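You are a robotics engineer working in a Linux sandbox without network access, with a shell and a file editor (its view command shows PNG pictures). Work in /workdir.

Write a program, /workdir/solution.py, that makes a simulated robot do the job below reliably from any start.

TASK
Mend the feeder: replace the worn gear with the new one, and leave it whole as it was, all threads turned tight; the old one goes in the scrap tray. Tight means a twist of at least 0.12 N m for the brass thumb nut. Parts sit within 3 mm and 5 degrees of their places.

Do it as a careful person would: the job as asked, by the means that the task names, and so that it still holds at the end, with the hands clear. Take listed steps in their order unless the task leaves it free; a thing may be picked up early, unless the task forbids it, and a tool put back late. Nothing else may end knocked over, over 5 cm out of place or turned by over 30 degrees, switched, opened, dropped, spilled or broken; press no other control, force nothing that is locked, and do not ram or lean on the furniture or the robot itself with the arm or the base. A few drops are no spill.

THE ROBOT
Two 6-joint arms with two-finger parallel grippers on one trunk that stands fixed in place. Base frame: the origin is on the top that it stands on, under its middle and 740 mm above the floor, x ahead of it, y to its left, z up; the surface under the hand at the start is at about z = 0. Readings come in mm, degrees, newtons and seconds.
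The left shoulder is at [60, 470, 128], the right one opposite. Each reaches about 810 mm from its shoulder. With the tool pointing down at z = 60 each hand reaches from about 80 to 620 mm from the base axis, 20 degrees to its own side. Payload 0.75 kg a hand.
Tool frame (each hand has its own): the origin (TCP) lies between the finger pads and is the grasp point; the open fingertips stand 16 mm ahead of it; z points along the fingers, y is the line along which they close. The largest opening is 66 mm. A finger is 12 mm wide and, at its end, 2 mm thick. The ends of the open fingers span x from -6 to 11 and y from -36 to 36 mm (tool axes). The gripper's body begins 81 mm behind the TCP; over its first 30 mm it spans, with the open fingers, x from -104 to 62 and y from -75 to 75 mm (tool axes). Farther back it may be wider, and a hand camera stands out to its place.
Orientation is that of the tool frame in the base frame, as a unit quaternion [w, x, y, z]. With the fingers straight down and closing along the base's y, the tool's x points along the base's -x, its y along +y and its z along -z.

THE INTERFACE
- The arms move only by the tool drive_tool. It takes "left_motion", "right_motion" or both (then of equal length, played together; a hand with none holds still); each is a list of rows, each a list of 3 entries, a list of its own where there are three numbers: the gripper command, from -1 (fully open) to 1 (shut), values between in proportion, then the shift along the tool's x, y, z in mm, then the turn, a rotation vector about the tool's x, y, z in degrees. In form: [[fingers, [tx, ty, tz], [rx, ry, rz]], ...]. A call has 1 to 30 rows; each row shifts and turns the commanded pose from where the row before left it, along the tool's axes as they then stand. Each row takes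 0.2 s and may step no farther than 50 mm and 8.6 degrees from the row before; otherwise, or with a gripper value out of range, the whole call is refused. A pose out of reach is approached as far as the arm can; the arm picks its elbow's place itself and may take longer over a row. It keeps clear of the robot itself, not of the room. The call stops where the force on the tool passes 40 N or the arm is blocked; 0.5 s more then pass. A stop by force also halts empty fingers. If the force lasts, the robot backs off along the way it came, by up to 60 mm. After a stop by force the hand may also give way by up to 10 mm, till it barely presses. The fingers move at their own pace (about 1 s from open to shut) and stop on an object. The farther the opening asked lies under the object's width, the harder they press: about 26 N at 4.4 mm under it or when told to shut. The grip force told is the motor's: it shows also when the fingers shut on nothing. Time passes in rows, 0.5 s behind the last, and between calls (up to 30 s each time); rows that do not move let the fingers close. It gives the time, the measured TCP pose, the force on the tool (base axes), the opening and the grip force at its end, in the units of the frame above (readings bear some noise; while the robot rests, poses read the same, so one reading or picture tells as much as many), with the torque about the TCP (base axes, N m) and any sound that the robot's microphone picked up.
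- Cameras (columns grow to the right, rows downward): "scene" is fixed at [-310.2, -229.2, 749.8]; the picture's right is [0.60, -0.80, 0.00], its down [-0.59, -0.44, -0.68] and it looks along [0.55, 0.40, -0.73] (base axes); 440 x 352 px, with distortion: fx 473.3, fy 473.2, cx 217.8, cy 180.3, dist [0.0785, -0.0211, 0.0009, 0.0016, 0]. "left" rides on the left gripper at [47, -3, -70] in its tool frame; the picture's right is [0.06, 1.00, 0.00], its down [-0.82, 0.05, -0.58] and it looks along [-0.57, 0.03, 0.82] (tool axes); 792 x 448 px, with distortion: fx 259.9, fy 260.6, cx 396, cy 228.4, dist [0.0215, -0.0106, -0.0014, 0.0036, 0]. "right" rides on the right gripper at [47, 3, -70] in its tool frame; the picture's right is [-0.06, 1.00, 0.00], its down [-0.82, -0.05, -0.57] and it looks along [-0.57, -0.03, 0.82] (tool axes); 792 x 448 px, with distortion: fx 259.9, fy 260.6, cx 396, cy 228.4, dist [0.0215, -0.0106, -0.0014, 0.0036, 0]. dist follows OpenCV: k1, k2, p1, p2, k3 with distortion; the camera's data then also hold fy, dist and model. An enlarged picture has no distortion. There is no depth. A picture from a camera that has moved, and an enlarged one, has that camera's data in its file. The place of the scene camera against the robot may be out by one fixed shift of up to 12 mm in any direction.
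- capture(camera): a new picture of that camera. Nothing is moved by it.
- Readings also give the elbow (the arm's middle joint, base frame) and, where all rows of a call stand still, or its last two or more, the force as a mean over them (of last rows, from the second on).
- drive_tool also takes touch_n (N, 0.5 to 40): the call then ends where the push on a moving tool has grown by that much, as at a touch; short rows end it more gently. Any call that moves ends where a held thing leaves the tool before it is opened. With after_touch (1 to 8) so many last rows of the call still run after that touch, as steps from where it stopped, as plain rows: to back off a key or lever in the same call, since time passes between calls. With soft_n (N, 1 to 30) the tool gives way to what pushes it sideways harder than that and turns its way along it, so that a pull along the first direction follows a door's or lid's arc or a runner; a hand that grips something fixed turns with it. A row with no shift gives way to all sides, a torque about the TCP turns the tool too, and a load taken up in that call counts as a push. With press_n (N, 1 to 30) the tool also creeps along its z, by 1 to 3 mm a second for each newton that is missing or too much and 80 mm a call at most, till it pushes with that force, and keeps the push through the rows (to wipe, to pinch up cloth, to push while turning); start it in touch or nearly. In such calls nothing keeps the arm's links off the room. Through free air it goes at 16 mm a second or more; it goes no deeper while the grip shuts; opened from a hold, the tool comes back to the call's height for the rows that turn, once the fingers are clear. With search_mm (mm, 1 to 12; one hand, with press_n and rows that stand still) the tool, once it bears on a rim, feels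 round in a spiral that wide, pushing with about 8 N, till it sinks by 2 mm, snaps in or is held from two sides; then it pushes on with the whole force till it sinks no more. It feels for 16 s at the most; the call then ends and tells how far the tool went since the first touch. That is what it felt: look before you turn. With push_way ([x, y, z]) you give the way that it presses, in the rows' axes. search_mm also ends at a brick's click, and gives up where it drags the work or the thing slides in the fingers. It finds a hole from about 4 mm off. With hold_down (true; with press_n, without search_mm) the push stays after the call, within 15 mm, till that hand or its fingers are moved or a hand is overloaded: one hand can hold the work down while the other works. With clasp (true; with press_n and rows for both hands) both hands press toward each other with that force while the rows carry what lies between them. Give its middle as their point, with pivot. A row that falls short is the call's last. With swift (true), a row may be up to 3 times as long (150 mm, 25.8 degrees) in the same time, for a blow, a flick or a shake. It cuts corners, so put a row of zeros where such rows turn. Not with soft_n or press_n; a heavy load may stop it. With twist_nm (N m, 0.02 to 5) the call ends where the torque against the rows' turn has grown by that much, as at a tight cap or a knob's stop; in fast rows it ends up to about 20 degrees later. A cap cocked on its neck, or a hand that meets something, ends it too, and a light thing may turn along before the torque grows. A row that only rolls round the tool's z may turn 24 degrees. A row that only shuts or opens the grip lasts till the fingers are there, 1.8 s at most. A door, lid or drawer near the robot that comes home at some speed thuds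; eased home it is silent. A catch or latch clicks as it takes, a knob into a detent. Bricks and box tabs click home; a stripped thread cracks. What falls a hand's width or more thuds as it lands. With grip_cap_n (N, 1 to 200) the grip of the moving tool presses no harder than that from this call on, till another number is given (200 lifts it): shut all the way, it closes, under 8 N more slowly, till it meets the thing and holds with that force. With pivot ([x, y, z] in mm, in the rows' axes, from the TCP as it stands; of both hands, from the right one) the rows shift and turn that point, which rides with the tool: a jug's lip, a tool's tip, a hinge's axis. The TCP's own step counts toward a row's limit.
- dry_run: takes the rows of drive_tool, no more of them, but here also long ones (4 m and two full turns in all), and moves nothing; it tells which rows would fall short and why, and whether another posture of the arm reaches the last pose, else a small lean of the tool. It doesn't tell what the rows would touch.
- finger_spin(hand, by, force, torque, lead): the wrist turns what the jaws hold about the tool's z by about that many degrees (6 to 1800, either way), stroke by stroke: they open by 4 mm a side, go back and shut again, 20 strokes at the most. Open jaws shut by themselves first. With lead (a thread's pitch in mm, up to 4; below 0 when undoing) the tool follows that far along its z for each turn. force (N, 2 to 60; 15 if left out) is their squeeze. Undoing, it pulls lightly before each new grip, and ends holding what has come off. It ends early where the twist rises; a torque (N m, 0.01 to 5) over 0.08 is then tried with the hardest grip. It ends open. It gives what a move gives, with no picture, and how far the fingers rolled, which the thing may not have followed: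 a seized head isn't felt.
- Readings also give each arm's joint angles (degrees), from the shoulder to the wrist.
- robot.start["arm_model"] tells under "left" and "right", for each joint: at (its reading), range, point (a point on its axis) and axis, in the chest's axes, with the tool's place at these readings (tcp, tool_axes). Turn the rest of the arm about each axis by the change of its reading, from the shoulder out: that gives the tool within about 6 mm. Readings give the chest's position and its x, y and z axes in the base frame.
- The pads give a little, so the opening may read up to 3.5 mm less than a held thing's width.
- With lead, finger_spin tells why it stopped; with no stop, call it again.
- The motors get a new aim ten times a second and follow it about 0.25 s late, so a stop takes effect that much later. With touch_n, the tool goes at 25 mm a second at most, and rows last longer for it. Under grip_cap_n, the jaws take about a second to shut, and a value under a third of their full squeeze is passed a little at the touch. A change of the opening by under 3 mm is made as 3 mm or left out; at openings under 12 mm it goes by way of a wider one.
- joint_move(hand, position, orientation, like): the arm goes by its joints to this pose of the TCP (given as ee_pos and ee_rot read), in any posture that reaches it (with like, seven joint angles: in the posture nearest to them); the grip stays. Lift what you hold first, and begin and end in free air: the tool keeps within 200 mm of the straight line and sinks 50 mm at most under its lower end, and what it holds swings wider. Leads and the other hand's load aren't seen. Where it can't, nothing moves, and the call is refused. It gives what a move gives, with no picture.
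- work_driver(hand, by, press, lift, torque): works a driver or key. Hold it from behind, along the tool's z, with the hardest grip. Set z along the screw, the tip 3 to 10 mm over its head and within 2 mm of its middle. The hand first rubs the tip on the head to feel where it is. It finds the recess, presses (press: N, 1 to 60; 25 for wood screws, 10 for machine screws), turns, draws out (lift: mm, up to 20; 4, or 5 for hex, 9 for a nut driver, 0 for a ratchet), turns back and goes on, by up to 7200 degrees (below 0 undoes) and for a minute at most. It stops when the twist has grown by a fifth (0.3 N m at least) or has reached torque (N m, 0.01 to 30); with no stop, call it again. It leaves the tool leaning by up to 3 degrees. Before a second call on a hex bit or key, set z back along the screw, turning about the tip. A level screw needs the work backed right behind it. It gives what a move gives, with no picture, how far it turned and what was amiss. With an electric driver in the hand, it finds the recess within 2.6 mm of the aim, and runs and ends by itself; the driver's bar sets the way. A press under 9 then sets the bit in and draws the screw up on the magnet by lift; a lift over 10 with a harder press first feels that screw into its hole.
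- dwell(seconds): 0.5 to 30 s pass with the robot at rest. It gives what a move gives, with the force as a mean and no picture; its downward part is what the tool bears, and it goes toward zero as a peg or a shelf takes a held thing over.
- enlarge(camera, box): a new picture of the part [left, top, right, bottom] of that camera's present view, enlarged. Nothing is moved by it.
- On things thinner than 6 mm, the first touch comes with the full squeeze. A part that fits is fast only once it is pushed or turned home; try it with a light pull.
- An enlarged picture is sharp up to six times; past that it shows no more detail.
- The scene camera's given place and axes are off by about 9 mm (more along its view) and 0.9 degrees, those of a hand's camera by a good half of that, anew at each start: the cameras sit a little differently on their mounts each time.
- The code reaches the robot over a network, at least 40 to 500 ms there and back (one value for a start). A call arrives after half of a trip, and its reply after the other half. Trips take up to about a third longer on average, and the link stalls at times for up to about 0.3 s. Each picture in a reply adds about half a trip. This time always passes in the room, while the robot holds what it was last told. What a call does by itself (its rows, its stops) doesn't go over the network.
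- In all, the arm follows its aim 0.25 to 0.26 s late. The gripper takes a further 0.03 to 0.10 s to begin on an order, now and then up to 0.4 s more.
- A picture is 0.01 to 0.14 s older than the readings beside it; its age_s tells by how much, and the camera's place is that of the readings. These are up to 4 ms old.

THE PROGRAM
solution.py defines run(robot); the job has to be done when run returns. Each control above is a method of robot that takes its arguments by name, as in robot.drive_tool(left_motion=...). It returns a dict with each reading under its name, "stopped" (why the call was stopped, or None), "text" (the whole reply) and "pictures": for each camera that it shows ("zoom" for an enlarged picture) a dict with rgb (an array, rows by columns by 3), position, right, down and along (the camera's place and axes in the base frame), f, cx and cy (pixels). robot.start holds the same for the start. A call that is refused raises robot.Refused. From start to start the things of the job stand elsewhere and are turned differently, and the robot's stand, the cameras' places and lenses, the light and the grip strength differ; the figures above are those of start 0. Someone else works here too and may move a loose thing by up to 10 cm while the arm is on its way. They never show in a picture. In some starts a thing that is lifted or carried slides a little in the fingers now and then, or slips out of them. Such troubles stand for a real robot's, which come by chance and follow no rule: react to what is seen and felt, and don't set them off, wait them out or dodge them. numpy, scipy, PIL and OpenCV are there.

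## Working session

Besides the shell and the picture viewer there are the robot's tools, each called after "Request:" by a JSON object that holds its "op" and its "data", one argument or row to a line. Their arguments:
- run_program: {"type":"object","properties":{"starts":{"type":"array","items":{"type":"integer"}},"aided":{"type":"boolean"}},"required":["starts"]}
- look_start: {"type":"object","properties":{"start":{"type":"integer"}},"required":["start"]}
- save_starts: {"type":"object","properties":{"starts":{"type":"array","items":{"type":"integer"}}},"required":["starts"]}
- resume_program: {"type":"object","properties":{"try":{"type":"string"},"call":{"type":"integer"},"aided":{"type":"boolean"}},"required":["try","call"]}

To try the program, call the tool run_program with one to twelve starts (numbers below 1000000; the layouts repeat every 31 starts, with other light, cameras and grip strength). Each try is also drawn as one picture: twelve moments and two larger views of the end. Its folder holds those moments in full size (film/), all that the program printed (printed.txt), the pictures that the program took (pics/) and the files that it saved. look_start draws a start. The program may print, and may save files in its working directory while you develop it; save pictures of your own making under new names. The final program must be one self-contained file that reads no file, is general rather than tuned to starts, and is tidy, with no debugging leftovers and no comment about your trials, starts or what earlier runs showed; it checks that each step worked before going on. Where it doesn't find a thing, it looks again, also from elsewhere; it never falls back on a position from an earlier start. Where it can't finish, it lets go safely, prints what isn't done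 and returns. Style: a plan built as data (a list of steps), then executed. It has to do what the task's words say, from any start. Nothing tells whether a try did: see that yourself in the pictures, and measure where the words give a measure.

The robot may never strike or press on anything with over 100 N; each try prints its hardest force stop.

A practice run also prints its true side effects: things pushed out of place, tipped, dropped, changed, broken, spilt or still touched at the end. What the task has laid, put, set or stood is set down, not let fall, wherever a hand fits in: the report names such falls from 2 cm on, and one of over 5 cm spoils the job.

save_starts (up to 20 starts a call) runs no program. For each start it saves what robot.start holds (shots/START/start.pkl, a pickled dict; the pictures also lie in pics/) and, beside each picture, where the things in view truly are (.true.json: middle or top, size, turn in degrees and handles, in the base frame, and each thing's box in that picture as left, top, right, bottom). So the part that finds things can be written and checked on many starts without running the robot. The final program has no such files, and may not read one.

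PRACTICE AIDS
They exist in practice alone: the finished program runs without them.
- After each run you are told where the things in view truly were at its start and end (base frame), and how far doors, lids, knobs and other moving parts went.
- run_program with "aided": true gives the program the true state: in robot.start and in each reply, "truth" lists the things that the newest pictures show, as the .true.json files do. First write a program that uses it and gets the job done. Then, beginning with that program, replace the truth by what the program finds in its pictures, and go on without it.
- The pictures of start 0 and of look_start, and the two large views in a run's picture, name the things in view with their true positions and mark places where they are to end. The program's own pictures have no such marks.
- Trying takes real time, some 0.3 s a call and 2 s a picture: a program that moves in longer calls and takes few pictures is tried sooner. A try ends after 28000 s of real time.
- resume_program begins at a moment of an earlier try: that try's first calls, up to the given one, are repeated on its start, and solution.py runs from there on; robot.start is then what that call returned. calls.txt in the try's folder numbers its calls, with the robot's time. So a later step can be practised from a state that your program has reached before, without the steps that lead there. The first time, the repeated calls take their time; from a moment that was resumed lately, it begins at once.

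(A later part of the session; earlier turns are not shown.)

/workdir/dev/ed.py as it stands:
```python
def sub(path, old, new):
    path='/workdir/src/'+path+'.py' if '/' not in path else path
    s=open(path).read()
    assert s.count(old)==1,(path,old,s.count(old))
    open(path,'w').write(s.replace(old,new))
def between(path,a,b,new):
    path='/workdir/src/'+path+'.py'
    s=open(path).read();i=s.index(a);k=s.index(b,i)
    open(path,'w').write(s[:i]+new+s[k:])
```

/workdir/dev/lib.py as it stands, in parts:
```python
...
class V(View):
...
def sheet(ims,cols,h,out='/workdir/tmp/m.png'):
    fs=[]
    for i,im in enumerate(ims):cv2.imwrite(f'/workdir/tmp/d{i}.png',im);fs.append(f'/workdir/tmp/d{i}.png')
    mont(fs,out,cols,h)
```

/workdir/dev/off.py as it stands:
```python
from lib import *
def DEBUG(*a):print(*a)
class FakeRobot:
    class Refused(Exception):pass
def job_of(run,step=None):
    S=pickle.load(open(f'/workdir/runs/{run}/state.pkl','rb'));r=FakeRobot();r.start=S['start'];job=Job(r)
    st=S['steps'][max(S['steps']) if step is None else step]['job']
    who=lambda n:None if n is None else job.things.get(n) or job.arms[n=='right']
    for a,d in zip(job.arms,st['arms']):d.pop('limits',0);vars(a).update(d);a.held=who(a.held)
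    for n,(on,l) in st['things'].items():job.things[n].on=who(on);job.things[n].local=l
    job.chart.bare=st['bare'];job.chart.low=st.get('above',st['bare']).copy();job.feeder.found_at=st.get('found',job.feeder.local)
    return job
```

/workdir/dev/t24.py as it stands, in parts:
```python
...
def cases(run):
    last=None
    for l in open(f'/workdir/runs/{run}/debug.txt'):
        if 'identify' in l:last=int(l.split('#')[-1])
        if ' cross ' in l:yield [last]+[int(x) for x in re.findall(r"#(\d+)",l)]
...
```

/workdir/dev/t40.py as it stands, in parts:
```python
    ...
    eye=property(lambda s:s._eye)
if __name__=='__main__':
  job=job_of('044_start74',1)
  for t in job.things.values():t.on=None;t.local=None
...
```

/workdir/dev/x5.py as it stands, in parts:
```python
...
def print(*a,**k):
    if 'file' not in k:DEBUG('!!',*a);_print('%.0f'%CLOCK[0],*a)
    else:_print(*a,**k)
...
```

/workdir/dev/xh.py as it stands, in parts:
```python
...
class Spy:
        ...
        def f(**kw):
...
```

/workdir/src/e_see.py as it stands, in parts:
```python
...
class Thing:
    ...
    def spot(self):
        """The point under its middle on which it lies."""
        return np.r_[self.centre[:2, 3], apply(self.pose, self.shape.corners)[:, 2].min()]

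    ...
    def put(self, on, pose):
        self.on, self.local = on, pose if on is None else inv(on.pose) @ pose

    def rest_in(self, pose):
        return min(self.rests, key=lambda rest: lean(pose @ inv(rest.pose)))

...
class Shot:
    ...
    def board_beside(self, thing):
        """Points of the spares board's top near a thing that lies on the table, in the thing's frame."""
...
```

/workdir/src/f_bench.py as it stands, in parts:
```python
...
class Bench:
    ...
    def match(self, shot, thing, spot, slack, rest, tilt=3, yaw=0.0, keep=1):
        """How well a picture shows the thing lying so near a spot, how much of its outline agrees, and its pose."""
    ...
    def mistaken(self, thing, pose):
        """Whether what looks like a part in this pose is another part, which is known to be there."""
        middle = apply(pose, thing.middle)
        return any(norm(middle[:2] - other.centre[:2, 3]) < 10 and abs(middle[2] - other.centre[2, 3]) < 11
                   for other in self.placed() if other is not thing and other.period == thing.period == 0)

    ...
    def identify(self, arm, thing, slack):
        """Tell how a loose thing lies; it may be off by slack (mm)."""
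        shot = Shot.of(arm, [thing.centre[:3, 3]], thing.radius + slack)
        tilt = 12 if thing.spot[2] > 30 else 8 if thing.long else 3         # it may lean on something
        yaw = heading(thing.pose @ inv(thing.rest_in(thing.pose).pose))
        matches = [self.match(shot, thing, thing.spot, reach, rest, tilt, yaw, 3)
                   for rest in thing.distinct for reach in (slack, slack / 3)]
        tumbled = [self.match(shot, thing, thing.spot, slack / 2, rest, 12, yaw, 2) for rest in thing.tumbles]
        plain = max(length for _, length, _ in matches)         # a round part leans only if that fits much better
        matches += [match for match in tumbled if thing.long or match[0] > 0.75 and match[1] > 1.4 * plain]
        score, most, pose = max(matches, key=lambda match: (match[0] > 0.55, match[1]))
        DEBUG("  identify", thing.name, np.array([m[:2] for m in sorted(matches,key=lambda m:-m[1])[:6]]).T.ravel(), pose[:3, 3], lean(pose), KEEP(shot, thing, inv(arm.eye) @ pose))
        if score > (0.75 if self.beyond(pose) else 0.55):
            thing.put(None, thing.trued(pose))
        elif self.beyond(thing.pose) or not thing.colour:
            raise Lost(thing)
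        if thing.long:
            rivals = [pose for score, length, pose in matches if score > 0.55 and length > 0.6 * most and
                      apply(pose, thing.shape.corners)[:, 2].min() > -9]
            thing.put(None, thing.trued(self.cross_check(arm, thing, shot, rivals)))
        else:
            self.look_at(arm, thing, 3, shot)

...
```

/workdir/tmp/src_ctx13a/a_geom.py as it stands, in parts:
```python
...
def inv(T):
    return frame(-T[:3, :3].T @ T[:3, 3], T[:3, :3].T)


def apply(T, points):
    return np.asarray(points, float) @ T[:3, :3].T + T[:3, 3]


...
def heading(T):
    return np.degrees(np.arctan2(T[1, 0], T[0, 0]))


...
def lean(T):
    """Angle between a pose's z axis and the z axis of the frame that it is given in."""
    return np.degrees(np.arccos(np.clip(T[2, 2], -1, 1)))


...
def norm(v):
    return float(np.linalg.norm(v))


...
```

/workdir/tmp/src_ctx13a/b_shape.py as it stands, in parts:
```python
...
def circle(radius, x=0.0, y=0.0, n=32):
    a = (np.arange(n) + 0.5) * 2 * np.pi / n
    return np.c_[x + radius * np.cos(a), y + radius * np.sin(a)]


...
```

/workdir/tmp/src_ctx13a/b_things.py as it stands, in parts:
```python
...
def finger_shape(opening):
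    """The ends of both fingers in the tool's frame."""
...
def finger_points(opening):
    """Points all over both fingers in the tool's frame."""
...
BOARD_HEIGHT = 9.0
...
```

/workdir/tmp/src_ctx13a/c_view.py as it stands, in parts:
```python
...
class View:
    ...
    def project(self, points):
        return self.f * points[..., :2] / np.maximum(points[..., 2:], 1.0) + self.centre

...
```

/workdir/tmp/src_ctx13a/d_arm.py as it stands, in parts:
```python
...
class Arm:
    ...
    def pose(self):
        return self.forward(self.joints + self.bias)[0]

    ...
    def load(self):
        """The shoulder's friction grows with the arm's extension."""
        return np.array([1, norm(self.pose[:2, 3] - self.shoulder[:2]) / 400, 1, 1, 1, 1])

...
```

View /workdir/tmp/m.png

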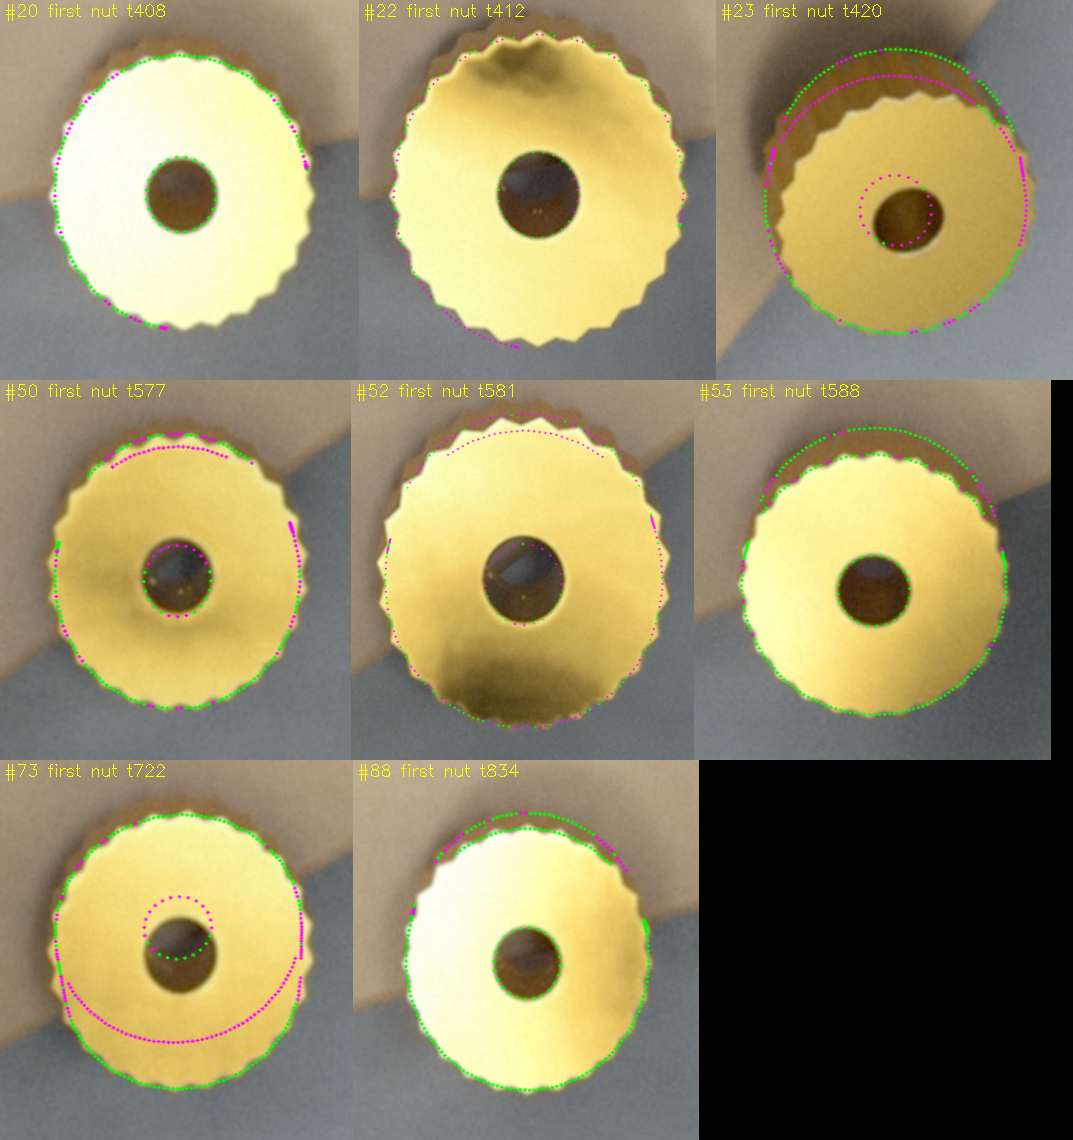

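```bash
cd /workdir; PYTHONPATH=dev python3 - <<'E'
from ed import *
sub('f_bench','''        matches = [self.match(shot, thing, thing.spot, reach, rest, tilt, yaw, 3)
                   for rest in thing.distinct for reach in (slack, slack / 3)]
''','''        matches = [self.match(shot, thing, thing.spot + [0, 0, rise], reach, rest, tilt, yaw, 3)
                   for rest in thing.distinct for reach, rise in ((slack, 0), (slack / 3, 0), (slack / 2, BOARD_HEIGHT))]
''')
E
cd dev; cat > t41.py <<'E'
from off import *
import time,re,lib
class FS(Shot):
    def __init__(s,e,arm):s.view=V(e);s.arm=arm;s._eye=e['pose']@e['cam'];s.fingers=finger_shape(round(e['w']))
    eye=property(lambda s:s._eye)
def one(run):
  out=[]
  try:L=load(run);job=job_of('044_start74',1)
  except Exception:return out
  for l in open(f'/workdir/runs/{run}/debug.txt'):
    if not re.search('identify .*(nut|gear)',l):continue
    i=int(l.split('#')[-1]);e=L[i];arm=job.arms[e['h']=='right'];arm.camera=e['cam'];shot=FS(e,arm)
    for t in job.things.values():t.on=None;t.local=None
    for n,T in e['things'].items():job.things[n].put(None,shot.eye@T)
    thing=job.things[e['tag']];slack=36
    tilt = 12 if thing.spot[2] > 30 else 3
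    yaw = heading(thing.pose @ inv(thing.rest_in(thing.pose).pose))
    old=[job.match(shot, thing, thing.spot, reach, rest, tilt, yaw, 3) for rest in thing.distinct for reach in (slack,slack/3)]
    up=[job.match(shot, thing, thing.spot+[0,0,9], slack/2, rest, tilt, yaw, 3) for rest in thing.distinct]
    tum=[job.match(shot, thing, thing.spot, slack / 2, rest, 12, yaw, 2) for rest in thing.tumbles]
    key=lambda m:(m[0]>.55,m[1]);f=lambda m:'%.2f %4.0f lean %3.0f z %5.1f'%(m[0],m[1],lean(m[2]),apply(m[2],thing.shape.corners)[:,2].min())
    plain=max(m[1] for m in old+up);new=max(old+up+[m for m in tum if m[0]>.75 and m[1]>1.4*plain],key=key)
    o=max(old,key=key)
    out.append('%s #%d %s | old %s | new %s | tum %s %s'%(run,i,e['tag'][-8:],f(o),f(new),f(max(tum,key=key)),'*' if abs(lean(o[2])-lean(new[2]))>5 or (o[0]>.55)!=(new[0]>.55) or abs(o[2][2,3]-new[2][2,3])>3 else ''))
  return out
if __name__=='__main__':
  import multiprocessing as mp,os
  runs=sorted(d.split('/')[-2] for d in glob.glob('/workdir/runs/0[456]*/debug.txt'))
  with mp.Pool(os.cpu_count()) as p:
    for o in p.imap(one,runs):
      for l in o:print(l,flush=True)
E
nproc; OMP_NUM_THREADS=1 timeout 560 python3 t41.py > ../tmp/t41.txt 2>&1; cat ../tmp/t41.txt | cut -c1-170
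```

```text
2
041_start54 #13 new gear | old 0.89   69 lean  90 z  -0.5 | new 0.89   69 lean  90 z  -0.5 | tum 0.65   40 lean  95 z  -2.2 
041_start54 #82 new gear | old 0.98  122 lean   1 z  -0.4 | new 0.98  126 lean   1 z  -0.3 | tum 0.78   69 lean 156 z -11.7 
041_start59 #13 new gear | old 1.00  132 lean   0 z   7.8 | new 1.00  132 lean   0 z   7.8 | tum 0.78   68 lean 157 z  -3.1 
041_start62 #13 new gear | old 1.00  130 lean   0 z   0.9 | new 1.00  131 lean   0 z   1.0 | tum 0.75   61 lean 156 z  -9.8 
041_start63 #13 new gear | old 1.00  132 lean   1 z   8.8 | new 1.00  132 lean   1 z   8.8 | tum 0.77   66 lean 152 z  -2.1 
041_start64 #13 new gear | old 1.00  132 lean   0 z  10.6 | new 1.00  132 lean   0 z  10.6 | tum 0.82   73 lean 158 z  -0.5 
041_start65 #13 new gear | old 1.00  128 lean   0 z   8.1 | new 1.00  128 lean   0 z   8.1 | tum 0.77   65 lean 156 z  -3.4 
041_start66 #13 new gear | old 0.99  129 lean   0 z   0.5 | new 0.99  129 lean   0 z   0.5 | tum 0.78   69 lean 156 z -10.0 
041_start66 #91 new gear | old 0.98  123 lean   1 z  -0.3 | new 0.98  123 lean   1 z  -0.3 | tum 0.79   69 lean 158 z -10.6 
041_start67 #13 new gear | old 0.99  130 lean   1 z   8.8 | new 0.99  130 lean   1 z   8.8 | tum 0.78   70 lean  23 z   6.3 
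041_start68 #13 new gear | old 0.90  101 lean   1 z   8.6 | new 0.99  125 lean   1 z   9.9 | tum 0.75   65 lean 156 z   0.5 
041_start69 #13 new gear | old 0.99  127 lean   0 z   9.2 | new 0.99  130 lean   0 z   9.3 | tum 0.72   57 lean  23 z   6.9 
041_start70 #13 new gear | old 0.99  134 lean   0 z   8.8 | new 0.99  134 lean   0 z   8.8 | tum 0.77   65 lean 153 z  -2.3 
041_start70 #131 irst nut | old 0.89  157 lean   0 z  -1.4 | new 0.91  160 lean   0 z  -0.9 | tum 0.91  106 lean  14 z  -5.7 
041_start71 #13 new gear | old 1.00  127 lean   0 z   8.6 | new 1.00  127 lean   0 z   8.7 | tum 0.79   67 lean 159 z  -2.3 
043_start63 #13 new gear | old 1.00  133 lean   1 z   9.3 | new 1.00  133 lean   1 z   9.4 | tum 0.76   65 lean 152 z  -1.7 
043_start67 #13 new gear | old 1.00  132 lean   0 z   9.0 | new 1.00  132 lean   0 z   9.0 | tum 0.77   64 lean  22 z   6.4 
043_start71 #13 new gear | old 1.00  127 lean   0 z   8.5 | new 1.00  127 lean   0 z   8.5 | tum 0.79   69 lean 159 z  -2.4 
043_start71 #112 new gear | old 1.00  127 lean   0 z   7.7 | new 1.00  127 lean   0 z   7.7 | tum 0.75   63 lean 158 z  -3.2 
044_start72 #13 new gear | old 1.00  130 lean   0 z   8.8 | new 1.00  130 lean   0 z   8.8 | tum 0.72   56 lean  23 z   4.1 
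044_start73 #13 new gear | old 0.98  122 lean   0 z   6.9 | new 0.98  124 lean   0 z   7.0 | tum 0.84   84 lean 158 z  -4.3 
044_start74 #13 new gear | old 0.99  126 lean   1 z  11.0 | new 0.99  126 lean   1 z  11.0 | tum 0.77   71 lean  25 z   5.6 
044_start75 #13 new gear | old 1.00  131 lean   0 z  11.2 | new 1.00  131 lean   0 z  11.2 | tum 0.77   73 lean 151 z   3.8 
044_start76 #13 new gear | old 0.98  124 lean   0 z   8.6 | new 0.98  124 lean   0 z   8.6 | tum 0.82   82 lean 156 z  -0.4 
044_start77 #13 new gear | old 1.00  134 lean   0 z   8.6 | new 1.00  134 lean   0 z   8.6 | tum 0.78   69 lean 155 z  -2.4 
044_start77 #119 new gear | old 0.97  123 lean   1 z  10.9 | new 0.97  123 lean   1 z  10.9 | tum 0.72   59 lean  24 z   3.2 
044_start78 #13 new gear | old 0.98  125 lean   0 z   9.6 | new 0.98  125 lean   0 z   9.6 | tum 0.79   70 lean 157 z  -1.2 
044_start79 #13 new gear | old 1.00  129 lean   0 z  13.9 | new 1.00  129 lean   0 z  13.9 | tum 0.71   53 lean  22 z   6.6 
044_start80 #13 new gear | old 0.98  121 lean   0 z   9.2 | new 0.98  123 lean   0 z   9.3 | tum 0.77   68 lean 156 z   0.3 
044_start81 #13 new gear | old 0.97  120 lean   0 z   7.0 | new 0.98  122 lean   0 z   7.2 | tum 0.78   67 lean 157 z  -3.5 
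044_start81 #87 new gear | old 0.98  124 lean   0 z   7.3 | new 0.98  126 lean   0 z   7.3 | tum 0.76   65 lean 156 z  -2.8 
044_start82 #13 new gear | old 0.98  125 lean   1 z   8.4 | new 0.98  125 lean   1 z   8.4 | tum 0.99   98 lean 158 z  -2.4 
044_start83 #14 new gear | old 0.99  127 lean   0 z  -0.4 | new 0.99  128 lean   0 z  -0.3 | tum 0.80   68 lean 158 z -10.3 
045_start75 #13 new gear | old 1.00  132 lean   1 z  11.2 | new 1.00  132 lean   1 z  11.2 | tum 0.79   73 lean 152 z   0.9 
045_start75 #153 irst nut | old 0.89  154 lean   1 z   0.6 | new 0.89  154 lean   1 z   0.6 | tum 0.70   61 lean 157 z   0.5 
045_start84 #13 new gear | old 1.00  129 lean   1 z   8.6 | new 1.00  129 lean   1 z   8.6 | tum 0.80   71 lean 157 z  -2.7 
045_start85 #13 new gear | old 0.90   71 lean  90 z  -4.5 | new 0.90   71 lean  90 z  -4.5 | tum 0.65   40 lean 104 z   0.5 
045_start85 #197 new gear | old 0.93  100 lean  90 z  -1.1 | new 0.93  100 lean  90 z   0.1 | tum 0.65   41 lean  80 z   1.6 
045_start85 #203 new gear | old 1.00  125 lean   0 z   0.4 | new 1.00  128 lean   0 z   0.6 | tum 0.77   67 lean 157 z -10.6 
045_start86 #13 new gear | old 0.98  128 lean   0 z   7.6 | new 0.98  128 lean   0 z   7.6 | tum 0.79   70 lean 156 z  -4.1 
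045_start87 #13 new gear | old 1.00  127 lean   0 z   8.3 | new 1.00  127 lean   0 z   8.3 | tum 0.76   64 lean 157 z  -2.3 
045_start88 #13 new gear | old 0.99  125 lean   0 z   9.7 | new 0.99  125 lean   0 z   9.7 | tum 0.81   70 lean 159 z  -1.1 
045_start90 #13 new gear | old 1.00  130 lean   0 z   7.8 | new 1.00  130 lean   0 z   7.8 | tum 0.75   59 lean  20 z   5.7 
045_start91 #13 new gear | old 0.97  123 lean   0 z   9.5 | new 0.97  127 lean   0 z   9.6 | tum 0.71   53 lean 154 z  -0.6 
045_start91 #63 cond nut | old 0.79  117 lean   1 z  -4.8 | new 0.79  117 lean   1 z  -4.8 | tum 0.65   67 lean  25 z -17.0 
045_start91 #158 cond nut | old 0.83  129 lean   1 z  -5.1 | new 0.83  129 lean   1 z  -5.1 | tum 0.67   72 lean  23 z -16.2 
045_start91 #168 cond nut | old 0.83  134 lean   1 z  -3.6 | new 0.83  134 lean   1 z  -3.6 | tum 0.74  109 lean 175 z  -0.3 
045_start91 #174 cond nut | old 0.84  136 lean   1 z  -4.8 | new 0.84  138 lean   1 z  -4.0 | tum 0.66   58 lean  27 z  -8.4 
045_start91 #180 cond nut | old 0.75   97 lean  90 z  -2.5 | new 0.75   97 lean  90 z  -2.5 | tum 0.76   56 lean  85 z   5.4 
045_start91 #186 cond nut | old 0.80  108 lean   0 z   0.1 | new 0.80  108 lean   0 z   0.1 | tum 0.85   91 lean 162 z   0.7 
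045_start92 #13 new gear | old 0.98  113 lean   1 z   7.9 | new 0.98  114 lean   0 z   8.1 | tum 0.75   60 lean  16 z   6.8 
045_start92 #153 cond nut | old 0.81  109 lean   1 z  -0.9 | new 0.81  115 lean   0 z   0.3 | tum 0.84   87 lean 162 z   0.5 
045_start93 #13 new gear | old 0.98  120 lean   0 z   1.5 | new 0.98  120 lean   0 z   1.5 | tum 0.77   66 lean 159 z  -8.3 
045_start94 #13 new gear | old 0.99  126 lean   0 z   8.8 | new 0.99  126 lean   0 z   8.8 | tum 0.71   53 lean  23 z   6.9 
045_start95 #13 new gear | old 1.00  134 lean   0 z  10.2 | new 1.00  134 lean   0 z  10.2 | tum 0.76   65 lean 153 z  -0.5 
046_start85 #13 new gear | old 0.92   75 lean  90 z   0.9 | new 0.92   75 lean  90 z   0.9 | tum 0.63   34 lean 104 z   0.2 
046_start85 #82 new gear | old 0.91  114 lean   1 z   0.0 | new 0.91  114 lean   1 z   0.0 | tum 0.88   58 lean  26 z  -1.7 
046_start96 #13 new gear | old 1.00  123 lean   0 z   9.0 | new 1.00  124 lean   0 z   9.1 | tum 0.81   69 lean 161 z  -1.6 
058_start80 #8 irst nut | old 0.47   -6 lean  90 z  -2.0 | new 0.47   -6 lean  90 z  -2.0 | tum 0.42  -17 lean  52 z  -0.3 
058_start80 #9 irst nut | old 0.79   91 lean   1 z  -1.0 | new 0.80  105 lean   0 z   1.0 | tum 0.76   92 lean  20 z  -0.8 
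058_start80 #27 irst nut | old 0.35  -55 lean  43 z  -0.3 | new 0.35  -55 lean  43 z  -0.3 | tum 0.43  -26 lean  75 z   0.8 
058_start80 #28 irst nut | old 0.39  -41 lean  89 z   3.2 | new 0.39  -41 lean  89 z   3.2 | tum 0.54    9 lean 120 z   3.3 
058_start80 #29 irst nut | old 0.34  -59 lean  43 z  -0.7 | new 0.34  -59 lean  43 z  -0.7 | tum 0.28  -78 lean  56 z  -3.3 
058_start80 #30 irst nut | old 0.35  -42 lean  43 z   1.1 | new 0.40  -25 lean  43 z  12.6 | tum 0.62   36 lean  79 z  -3.2 *
058_start80 #33 irst nut | old 0.71   34 lean  87 z  57.0 | new 0.71   34 lean  87 z  57.0 | tum 0.25  -40 lean 105 z  57.7 
058_start80 #34 irst nut | old 0.73   55 lean   3 z  83.1 | new 0.98  109 lean  19 z  85.2 | tum 0.98  109 lean  19 z  85.2 *
060_start80 #8 irst nut | old 0.53    6 lean  88 z   0.8 | new 0.53    6 lean  88 z   0.8 | tum 0.44  -18 lean  97 z   1.7 
060_start80 #9 irst nut | old 0.38  -50 lean  91 z   5.7 | new 0.38  -50 lean  91 z   5.7 | tum 0.42  -16 lean  52 z  -2.7 
060_start80 #10 irst nut | old 0.37  -36 lean  43 z  -2.6 | new 0.37  -36 lean  43 z  -2.6 | tum 0.43  -14 lean  73 z  -4.6 
060_start80 #13 irst nut | old 0.61   39 lean   0 z   2.1 | new 0.82  147 lean 148 z  -0.2 | tum 0.82  147 lean 148 z  -0.2 *
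060_start80 #19 irst nut | old 0.67   66 lean   1 z  -5.5 | new 0.71   80 lean   1 z  -4.4 | tum 0.67   74 lean  24 z -15.5 
060_start80 #25 irst nut | old 0.86   78 lean  90 z   5.0 | new 0.86   78 lean  90 z   5.0 | tum 0.57   25 lean  78 z   4.6 
060_start80 #31 irst nut | old 0.83  136 lean  45 z  -2.0 | new 0.84  140 lean  46 z  -1.3 | tum 0.83  136 lean  46 z  -1.4 
060_start80 #37 irst nut | old 0.81  119 lean   0 z   0.1 | new 0.81  119 lean   0 z   0.1 | tum 0.87   97 lean  20 z  -1.7 
060_start80 #55 irst nut | old 0.53    9 lean  43 z   1.7 | new 0.53    9 lean  43 z   1.7 | tum 0.32  -38 lean 111 z   2.7 
060_start80 #56 irst nut | old 0.31  -75 lean  88 z   0.2 | new 0.31  -73 lean  88 z   5.0 | tum 0.39  -34 lean  70 z   2.2 *
060_start80 #57 irst nut | old 0.82  128 lean  46 z  -2.9 | new 0.83  135 lean  46 z  -2.7 | tum 0.83  134 lean  46 z  -2.7 
060_start80 #63 irst nut | old 0.97  104 lean  89 z   0.8 | new 0.97  104 lean  89 z   0.8 | tum 0.46  -10 lean 106 z   1.1 
060_start80 #69 irst nut | old 0.87  137 lean   1 z  -0.8 | new 0.87  137 lean   1 z  -0.8 | tum 0.80   75 lean  19 z  -2.7 
060_start80 #81 irst nut | old 0.36  -58 lean  89 z   2.1 | new 0.37  -58 lean  89 z  11.2 | tum 0.44  -21 lean  75 z   1.4 *
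060_start80 #82 irst nut | old 0.33  -74 lean  43 z  -2.1 | new 0.33  -74 lean  43 z  -2.1 | tum 0.25  -76 lean  76 z  -1.5 
060_start80 #83 irst nut | old 0.43  -21 lean  92 z  -0.1 | new 0.47   -6 lean  90 z  10.5 | tum 0.33  -67 lean 103 z  -1.1 *
060_start80 #84 irst nut | old 0.50    1 lean  88 z   0.5 | new 0.50    1 lean  88 z   0.5 | tum 0.44  -19 lean  97 z   2.2 
060_start80 #85 irst nut | old 0.35  -54 lean  43 z   0.0 | new 0.35  -54 lean  43 z   0.0 | tum 0.34  -65 lean  52 z  -4.0 
060_start80 #88 irst nut | old 0.40   11 lean   2 z  59.0 | new 0.61   32 lean  85 z  76.1 | tum 0.33  -35 lean  82 z  68.6 *
060_start80 #89 irst nut | old 0.84  130 lean   0 z  -0.6 | new 0.84  130 lean   0 z  -0.6 | tum 0.66   73 lean 156 z -10.2 
060_start80 #107 irst nut | old 0.35  -54 lean  42 z  -0.6 | new 0.35  -54 lean  42 z  -0.6 | tum 0.43  -26 lean  76 z  -0.9 
060_start80 #108 irst nut | old 0.37  -39 lean  91 z   2.9 | new 0.40  -21 lean  90 z  10.5 | tum 0.32  -65 lean  73 z   1.8 *
060_start80 #109 irst nut | old 0.27  -91 lean   0 z  -5.7 | new 0.28  -79 lean  90 z   9.6 | tum 0.37  -29 lean  69 z  -2.4 *
060_start80 #110 irst nut | old 0.43  -20 lean  43 z   0.9 | new 0.43  -20 lean  43 z   0.9 | tum 0.48   -7 lean  26 z  -0.8 
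060_start80 #111 irst nut | old 0.35  -54 lean  43 z  -0.5 | new 0.35  -54 lean  43 z  -0.5 | tum 0.20  -64 lean  75 z   0.0 
060_start80 #112 irst nut | old 0.38  -26 lean  91 z  -0.7 | new 0.38  -26 lean  91 z  -0.7 | tum 0.41  -32 lean 106 z   0.6 
060_start80 #115 irst nut | old 0.78  100 lean   1 z  98.2 | new 0.78  100 lean   1 z  98.2 | tum 0.71   55 lean 162 z  96.5 
060_start80 #133 irst nut | old 0.72   65 lean   3 z  -8.7 | new 0.69   68 lean   0 z  -6.8 | tum 0.64   60 lean  25 z -15.9 
060_start80 #139 irst nut | old 0.89   81 lean  89 z   4.5 | new 0.90   83 lean  89 z   4.7 | tum 0.61   41 lean  86 z   4.2 
060_start80 #145 irst nut | old 0.91  160 lean   1 z  -0.3 | new 0.91  160 lean   1 z  -0.3 | tum 0.88  100 lean  13 z  -4.5 
060_start80 #157 irst nut | old 0.81  111 lean   0 z  -1.6 | new 0.81  111 lean   0 z  -1.6 | tum 0.72   79 lean  22 z  -2.4 
061_start74 #9 new gear | old 0.00   -0 lean   0 z   3.1 | new 0.43   15 lean   2 z   3.5 | tum 0.05  -45 lean  25 z   1.4 
061_start74 #10 new gear | old 0.42  -22 lean  90 z   1.8 | new 0.45  -12 lean  89 z  11.8 | tum 0.61   20 lean  77 z   1.8 *
061_start74 #11 new gear | old 0.38  -31 lean  90 z  -0.5 | new 0.39  -30 lean  89 z   9.6 | tum 0.36  -37 lean  74 z  -0.9 *
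061_start74 #12 new gear | old 0.52    4 lean  90 z  -1.8 | new 0.52    4 lean  90 z  -1.8 | tum 0.39  -20 lean  49 z  -1.7 
061_start74 #13 new gear | old 0.41  -29 lean  90 z  -2.9 | new 0.41  -29 lean  90 z  -2.9 | tum 0.61   20 lean 109 z  -3.6 
061_start74 #14 new gear | old 0.47   -7 lean  91 z  -1.6 | new 0.47   -7 lean  91 z  -1.6 | tum 0.54   11 lean  45 z  -0.2 
061_start74 #17 new gear | old 0.97  120 lean   1 z  60.7 | new 0.97  120 lean   1 z  60.7 | tum 0.81   79 lean 150 z  54.4 
061_start74 #23 new gear | old 1.00  133 lean   0 z  -0.1 | new 1.00  133 lean   0 z  -0.1 | tum 0.78   67 lean 157 z -11.1 
061_start74 #41 new gear | old 0.00   -0 lean   0 z   1.4 | new 0.44   11 lean   1 z   5.1 | tum 0.42   -2 lean 154 z   1.2 *
061_start74 #42 new gear | old 0.30  -53 lean  90 z   3.4 | new 0.33  -45 lean  90 z   9.9 | tum 0.47   -6 lean 106 z   3.1 *
061_start74 #43 new gear | old 0.41  -23 lean  91 z  -0.4 | new 0.41  -23 lean  91 z  -0.4 | tum 0.61   19 lean  99 z   0.5 
061_start74 #44 new gear | old 0.35  -45 lean  90 z  -3.0 | new 0.35  -45 lean  90 z  -3.0 | tum 0.64   26 lean  73 z  -3.2 
061_start74 #45 new gear | old 0.31  -52 lean  90 z   2.1 | new 0.31  -52 lean  90 z   2.1 | tum 0.26  -56 lean  71 z  -0.4 
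061_start74 #48 new gear | old 0.77   72 lean  90 z  -1.3 | new 0.78   75 lean  90 z  -0.1 | tum 0.71   56 lean  69 z   0.8 
061_start74 #54 new gear | old 0.81   83 lean  89 z  -3.4 | new 0.81   83 lean  89 z  -3.4 | tum 0.75   67 lean 112 z   0.1 
061_start74 #60 new gear | old 0.97  137 lean   1 z  -1.6 | new 0.95  140 lean   1 z  -1.3 | tum 0.70   62 lean  48 z  -3.4 
061_start74 #80 new gear | old 0.14  -15 lean  90 z  -0.6 | new 0.50   20 lean   2 z   2.9 | tum 0.14  -46 lean  24 z   0.5 *
061_start74 #81 new gear | old 0.59   15 lean  90 z  -3.9 | new 0.59   15 lean  90 z  -3.9 | tum 0.28  -52 lean 154 z  -1.8 
061_start74 #84 new gear | old 0.43  -19 lean  89 z   0.9 | new 0.43  -19 lean  89 z   0.9 | tum 0.50    0 lean 101 z   0.8 
061_start74 #85 new gear | old 0.43  -19 lean  90 z  -1.6 | new 0.43  -19 lean  90 z  -1.6 | tum 0.59   21 lean 101 z   0.7 
061_start74 #86 new gear | old 0.43  -19 lean  90 z  -4.9 | new 0.43  -19 lean  90 z  -4.9 | tum 0.61   20 lean  75 z   2.6 
061_start74 #87 new gear | old 0.37  -39 lean  90 z   5.7 | new 0.36  -26 lean  90 z  11.0 | tum 0.51    4 lean 134 z   0.2 *
061_start74 #90 new gear | old 0.95  107 lean   1 z  61.1 | new 0.96  109 lean   1 z  61.6 | tum 1.00   95 lean 165 z  49.7 
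061_start74 #98 new gear | old 0.90  112 lean   2 z   0.2 | new 0.92  117 lean   2 z   1.2 | tum 0.74   56 lean 150 z  -6.4 
061_start74 #115 new gear | old 0.98  119 lean   0 z  -0.2 | new 0.98  119 lean   0 z  -0.2 | tum 0.73   61 lean 154 z  -8.4 
061_start74 #129 new gear | old 0.00   -0 lean   0 z   1.5 | new 0.85   94 lean   0 z  10.6 | tum 0.01  -48 lean  25 z   1.1 *
061_start74 #130 new gear | old 0.85  106 lean  89 z  -1.6 | new 0.85  106 lean  89 z  -1.6 | tum 0.79   78 lean  93 z   3.3 
063_start74 #7 irst nut | old 0.88  149 lean   0 z  -0.4 | new 0.89  153 lean   0 z   0.2 | tum 0.95  115 lean  20 z  -2.0 
063_start74 #20 irst nut | old 0.56   24 lean  43 z  -2.9 | new 0.93  168 lean   1 z   9.7 | tum 0.87  100 lean  17 z   5.0 *
063_start74 #30 irst nut | old 0.82  126 lean   1 z   8.6 | new 0.87  139 lean   0 z   9.8 | tum 0.90  105 lean  19 z   6.4 
063_start74 #40 irst nut | old 0.59   37 lean  44 z  -4.4 | new 0.93  165 lean   0 z   9.8 | tum 0.86  107 lean  14 z   5.9 *
063_start74 #50 irst nut | old 0.75   77 lean   4 z   2.4 | new 0.87  141 lean   0 z   9.7 | tum 0.65   71 lean 153 z  -2.5 *
063_start74 #63 irst nut | old 0.64   61 lean  44 z  -4.1 | new 0.93  167 lean   1 z   9.4 | tum 0.88  113 lean  16 z   4.6 *
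063_start74 #73 irst nut | old 0.60   42 lean  44 z  -4.4 | new 0.90  158 lean   1 z   9.7 | tum 0.72   64 lean  20 z   6.3 *
063_start74 #83 irst nut | old 0.61   46 lean  43 z  -4.7 | new 0.89  148 lean   1 z   9.7 | tum 0.69   67 lean  23 z   6.5 *
063_start74 #86 irst nut | old 0.36  -59 lean  44 z  -1.1 | new 0.37  -55 lean  43 z  10.3 | tum 0.59   20 lean 108 z   4.0 *
063_start74 #87 irst nut | old 0.30  -43 lean  90 z   1.5 | new 0.38  -26 lean  89 z   8.6 | tum 0.33  -69 lean  72 z  -2.4 *
063_start74 #88 irst nut | old 0.90  152 lean   1 z   9.3 | new 0.90  152 lean   1 z   9.3 | tum 0.69   66 lean  20 z   6.5 
063_start74 #101 irst nut | old 0.67   66 lean   2 z   2.6 | new 0.90  173 lean  14 z  -0.6 | tum 0.90  173 lean  14 z  -0.6 *
063_start74 #114 irst nut | old 0.59   38 lean  43 z  -4.1 | new 0.95  180 lean   1 z  10.1 | tum 0.75   67 lean  19 z   6.3 *
063_start74 #124 irst nut | old 0.62   51 lean  43 z  -4.3 | new 0.92  160 lean   1 z   9.8 | tum 0.89  101 lean  17 z   4.5 *
063_start74 #134 irst nut | old 0.66   54 lean   2 z   2.0 | new 0.94  168 lean   1 z   9.7 | tum 0.91  108 lean  13 z   4.3 *
063_start74 #145 irst nut | old 0.60   42 lean  43 z  -4.5 | new 0.91  161 lean   1 z   9.2 | tum 0.86   98 lean  14 z   3.3 *
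063_start74 #155 irst nut | old 0.64   60 lean  43 z  -6.3 | new 0.93  168 lean   0 z   9.3 | tum 0.78   77 lean  20 z   6.3 *
063_start74 #158 irst nut | old 0.40  -35 lean  91 z  -2.5 | new 0.40  -35 lean  91 z  -2.5 | tum 0.58   17 lean 105 z   3.8 
063_start74 #159 irst nut | old 0.90  155 lean   1 z   9.3 | new 0.90  155 lean   1 z   9.3 | tum 0.78   98 lean  23 z   6.8 
063_start74 #172 irst nut | old 0.70   74 lean   2 z   3.0 | new 0.88  163 lean  14 z  -0.6 | tum 0.88  163 lean  14 z  -0.6 *
```

```bash
cd /workdir/dev; grep -n "#129\|#130" ../runs/061_start74/debug.txt | cut -c1-220; python3 - <<'E'
from off import *
L=load('061_start74')
for i in (129,80):
    e=L[i];eye=e['pose']@e['cam']
    print(i,{n:apply(eye@T,[0,0,7]).round(0).tolist() for n,T in e['things'].items()})
sheet([V(L[i]).rgb[:,:,::-1] for i in (129,80)],2,350)
E
```

```text
379:1512   identify new gear [  0.     0.23   0.35   0.2   -0.   -39.72 -40.41 -69.6 ] [ 154.19 -109.35    1.54] 0.00 #129
391:1536   identify new gear [  0.85   0.85   0.3    0.3  108.03 108.03 -63.83 -63.83] [61.78  8.3   5.61] 89.96 #130
129 {'feeder': [212.0, 37.0, 7.0], 'scrap tray': [154.0, -107.0, 6.0], 'new gear': [169.0, -125.0, 9.0], 'worn gear': [154.0, -110.0, 13.0], 'lever': [60.0, 181.0, 6.0], 'cover': [224.0, 375.0, 6.0], 'first nut': [215.0, 168.0, 7.0], 'second nut': [119.0, 136.0, 7.0]}
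80 {'feeder': [216.0, 33.0, 7.0], 'scrap tray': [154.0, -107.0, 6.0], 'new gear': [169.0, -125.0, 8.0], 'worn gear': [154.0, -110.0, 13.0], 'lever': [60.0, 181.0, 6.0], 'cover': [224.0, 375.0, 6.0], 'first nut': [215.0, 168.0, 7.0], 'second nut': [119.0, 136.0, 7.0]}
```

View /workdir/tmp/m.png

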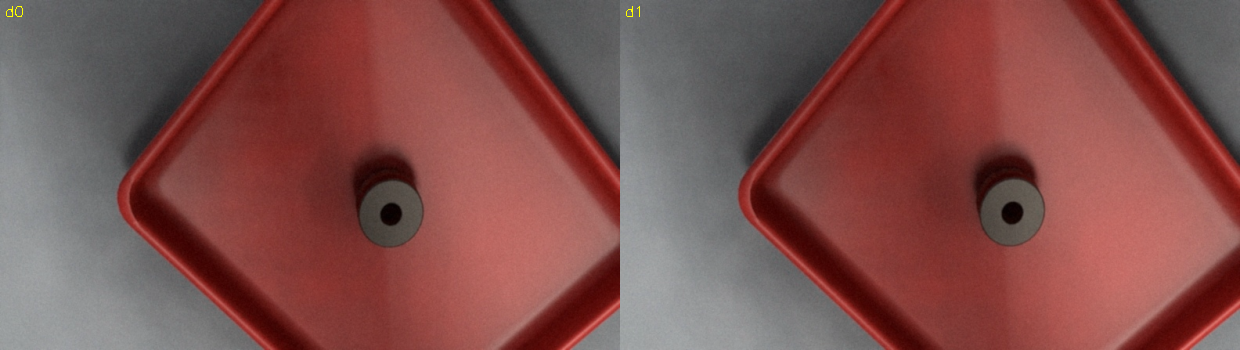

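```bash
cd /workdir; PYTHONPATH=dev python3 - <<'E'
from ed import *
sub('f_bench','''        score, most, pose = max(matches, key=lambda match: (match[0] > 0.55, match[1]))
''','''        score, most, pose = max(matches, key=lambda match: (not self.mistaken(thing, match[2]), match[0] > 0.55, match[1]))
''')
E
awk '{split($2,a,"t"); if (a[2]>325 && a[2]<352) print}' runs/063_start74/trace.txt | cut -c1-260; cd dev; python3 - <<'E'
from off import *
L=load('063_start74')
sheet([V(L[i]).rgb[:,:,::-1] for i in (9,10,11,12)],2,350)
E
```

```text
39 t325.2 l n6 g-1.00 [-10.5, 5.8, 51.7, 0.9, 0.4, -0.9] p[122.2, 161.6, 115.4] q[77.9, -2.8, 115.4, 1.2, 69.5, -0.4] F[-0.5, -0.3, 3.7] T[0.22, 0.02, -0.07] w65.9/0 
41 t329.5 l n1 g-0.19 [0.0, 0.0, 0.0, 0.0, 0.0, 0.0] p[122.2, 161.8, 113.8] q[77.9, -2.7, 115.7, 1.2, 69.1, -0.4] F[0.5, -3.1, 3.4] T[0.24, 0.07, 0.01] w38.9/0 
42 t333.7 l n17 g-0.19 [14.0, -4.1, 34.8, 0.7, -0.1, 71.4] p[121.6, 174.0, 80.6] q[77.5, -1.8, 121.7, 1.2, 62.4, -72.2] F[-0.3, -1.9, 4.2] T[0.21, -0.01, -0.05] w38.9/0 
44 t336.1 l n5 g-0.19 [0.0, 0.4, 35.5, -0.0, 0.1, -0.3] p[121.1, 175.0, 44.8] q[77.7, 2.0, 125.2, 1.0, 55.1, -71.9] F[0.6, -1.0, 4.3] T[0.22, 0.12, 0.04] w38.9/0 
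46 t337.8 l n2 g-0.19 [0.3, 0.3, 6.3, -0.2, -0.1, 0.1] p[120.6, 175.1, 38.2] q[77.8, 2.9, 125.7, 1.0, 53.8, -71.8] F[0.6, -2.0, 4.3] T[0.23, 0.09, 0.03] w38.9/0 
47 t339.6 l n5 g-0.19 [0.8, 1.1, 17.6, 0.1, -0.0, -0.1] p[120.8, 175.5, 23.8] q[77.6, 4.6, 126.9, 1.3, 50.6, -72.3] F[-0.9, 1.6, 17.6] T[0.58, 0.08, -0.04] w39.6/2 
48 t340.7 l n2 g-0.19 [0.2, 0.5, 1.8, -0.6, -0.1, -0.4] p[121.1, 175.0, 23.8] q[77.6, 4.4, 127.2, 1.3, 49.9, -72.3] F[-1.3, 3.5, 27.1] T[0.9, 0.13, -0.07] w40.3/4 
49 t341.9 l n2 g-0.19 [-1.9, 5.3, -1.3, -0.6, -0.1, -0.1] p[121.3, 174.4, 23.8] q[77.6, 4.4, 127.2, 1.4, 49.8, -72.3] F[-3.8, 13.9, 26.2] T[0.87, 0.16, -0.06] w40.3/4 
50 t343.2 l n2 g-0.19 [0.2, -0.5, 1.6, 0.4, 0.3, -0.1] p[121.6, 173.7, 23.8] q[77.7, 4.5, 127.0, 1.1, 49.9, -71.6] F[-3.8, 18.1, 28.8] T[0.5, 0.04, -0.02] w41.1/5 
51 t344.3 l n2 g-0.19 [0.4, -1.1, 1.6, 0.5, 0.1, 0.3] p[121.7, 173.2, 23.8] q[77.7, 4.6, 127.0, 1.1, 49.8, -71.6] F[-2.4, 12.8, 31.4] T[1.02, 0.17, -0.05] w40.7/4 
52 t345.5 l n2 g-0.19 [0.6, -1.9, 2.0, 0.6, 0.1, 0.3] p[121.8, 172.8, 23.9] q[77.7, 4.7, 126.8, 1.1, 50.0, -71.6] F[-2.0, 11.9, 29.3] T[0.76, 0.15, -0.04] w40.0/3 
53 t347.0 l n2 g-0.19 [1.0, -2.9, 2.9, 0.2, -0.0, 0.2] p[121.6, 172.6, 24.2] q[77.6, 4.6, 126.8, 1.4, 50.0, -72.1] F[0.0, 0.3, 2.8] T[-0.04, -0.07, -0.01] w39.2/1 stopped in row 2 (left hand): the force on the tool passed its limit at 40 N (the readings are fr
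54 t348.2 l n1 g1.00 [0.0, 0.0, 0.0, 0.0, 0.0, 0.0] p[121.5, 172.9, 24.3] q[77.6, 4.6, 126.8, 1.5, 50.1, -72.1] F[-0.7, 2.2, 0.6] T[-0.06, -0.01, 0.06] w23.3/27 
55 t349.4 l n2 g1.00 [-0.9, 1.9, -9.6, -0.5, -0.2, 0.0] p[121.1, 173.8, 27.6] q[77.6, 4.3, 126.4, 1.5, 51.3, -72.1] F[-0.5, -0.1, -7.4] T[-0.28, -0.05, -0.01] w23.3/28 
56 t350.8 l n3 g1.00 [-0.2, -0.8, -20.0, 0.0, -0.0, 0.0] p[120.9, 174.2, 47.7] q[77.5, 1.6, 125.0, 1.5, 55.3, -72.1] F[-0.6, 0.2, -7.3] T[-0.23, -0.03, 0.02] w23.3/28 
```

View /workdir/tmp/m.png

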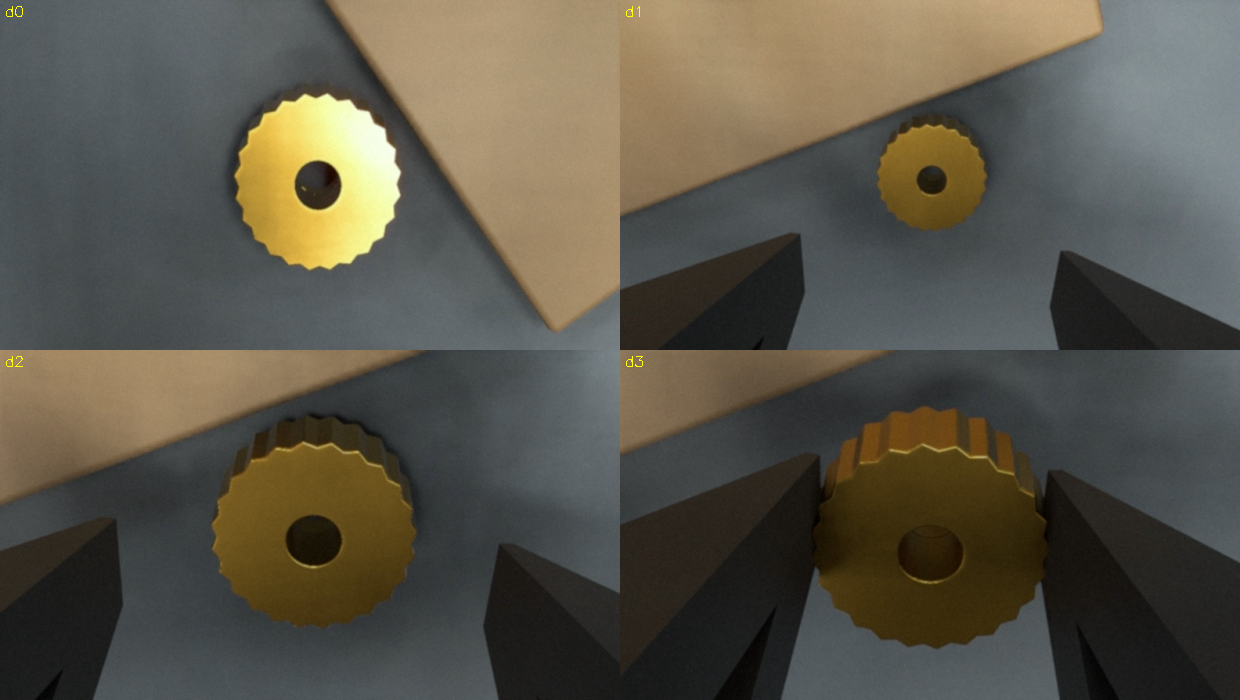

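```bash
cd /workdir/dev; python3 - <<'E'
from t41 import *
L=load('063_start74');job=job_of('044_start74',3);arm=job.arms[0];th=job.things['first nut']
e=L[9];arm.camera=e['cam'];shot=FS(e,arm);th.put(None,shot.eye@e['T'])
b=apply(th.pose,shot.board_beside(th));print(len(b),'nearest',np.linalg.norm(b[:,:2]-th.pose[:2,3],axis=1).min())
ims=[]
for i in (9,10,11):
    s=FS(L[i],arm);T=s.eye@L[i]['T'];d=T[:3,3]-th.pose[:3,3]
    im=s.view.rgb[:,:,::-1].copy()
    for p in s.view.project(apply(inv(s.eye),b+d)):cv2.circle(im,tuple(p.astype(int)),2,(255,0,255),-1)
    tool=L[11]['pose'].copy();tool[:3,3]=T[:3,3]+[0,0,23]
    fp=apply(tool,finger_points(39));fp=fp[fp[:,2]<T[2,3]+9]
    for p in s.view.project(apply(inv(s.eye),fp)):cv2.circle(im,tuple(p.astype(int)),2,(0,255,0),-1)
    print(cdist(fp[:,:2],(b+d)[:,:2]).min())
    ims.append(im)
sheet(ims,2,400)
E
sed -n 233,282p ../src/d_arm.py
```

```text
279 nearest 15.519464982023392
7.850123467885709
7.8501234678856795
7.850123467885709
    def settle(self, goal, point=(0, 0, 12), across=0.8, along=2.0, tilt=1.0, tries=10):
        """Nudge the tool until its point is at the goal's; small errors are left to the light joints."""
        start = self.aim - self.joints
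        for attempt in range(tries + 1):
            pose, jacobian = self.forward(self.joints + self.bias)
            miss = self.gap(goal @ shift(*point), pose @ shift(*point))
            good = norm(miss[:2]) < across and abs(miss[2]) < along and norm(miss[3:]) < tilt
            blocked = (np.abs(self.aim - self.joints - start) > 2 * self.play + 1.0).any()
            if good or blocked or attempt == tries:
                self.sag = self.sag if blocked else self.aim - self.joints - self.slack
                DEBUG("    settle", attempt, "blocked" * int(blocked), miss) if not good else 0
                return miss
            jacobian[:3] += np.radians(np.cross(jacobian[3:].T, pose[:3, :3] @ point)).T
            care = np.array([4 / across, 4 / across, 1.5 / along, 1 / tilt, 1 / tilt, 2 / tilt])
            effort = np.diag([0.5, 4, 2, 1, 0.5, 0.5])
            for frozen in ([1, 2], [1], []):
                free = [j for j in range(6) if j not in frozen]
                step = np.zeros(6)
                step[free] = np.linalg.lstsq(np.vstack([jacobian * care[:, None], 0.3 * effort])[:, free],
                                             np.r_[miss * care, np.zeros(6)], rcond=None)[0]
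                left = miss - jacobian @ step
                if abs(left[2]) < 0.8 * along and norm(left[3:]) < 0.7 * tilt:
                    break
            if self.follow([self.joints + step] * 2):
                return self.gap(goal @ shift(*point), self.pose @ shift(*point))

    def roll(self, degrees, step=24.0, **options):
        """Turn the wrist alone, clockwise as seen from behind the tool."""
        count = int(abs(degrees) / (step + 1e-6)) + 1
        for rows in np.array_split(np.full(count, degrees / count), (count + 29) // 30):
            aim = self.aim - [0, 0, 0, 0, 0, self.sign * rows.sum()]
            stopped = self.send([[0, 0, 0, 0, 0, angle] for angle in rows], aim, **options)
            if stopped:
                return stopped
        return None

    def grip(self, opening, force=FULL_GRIP):
        """Open or shut the fingers and wait until they stand still."""
        self.asked, self.held = opening, None
        self.drive([self.aim], grip_cap_n=force)

    def measure_friction(self):
        """Rock the joints to and fro in free air to find their dead bands."""
        middle, swing, lags = self.aim.copy(), np.array([1.0, 2.0, -2.0, 1.5, 1.5, 1.5]), []
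        for way in (1, -1, 1, -1, 1):
            self.drive([self.aim + (middle + way * swing - self.aim) * k / 3 for k in (1, 2, 3, 3)])
            lags.append(way * np.sign(swing) * (self.aim - self.joints))
        self.friction = np.clip(0.9 * np.mean(lags[1:], 0) / self.load, 0.05, [0.3, 1.0, 0.9, 0.4, 0.4, 0.3])
        self.slack = np.sign(swing) * self.play
        DEBUG("friction", self.friction)
```

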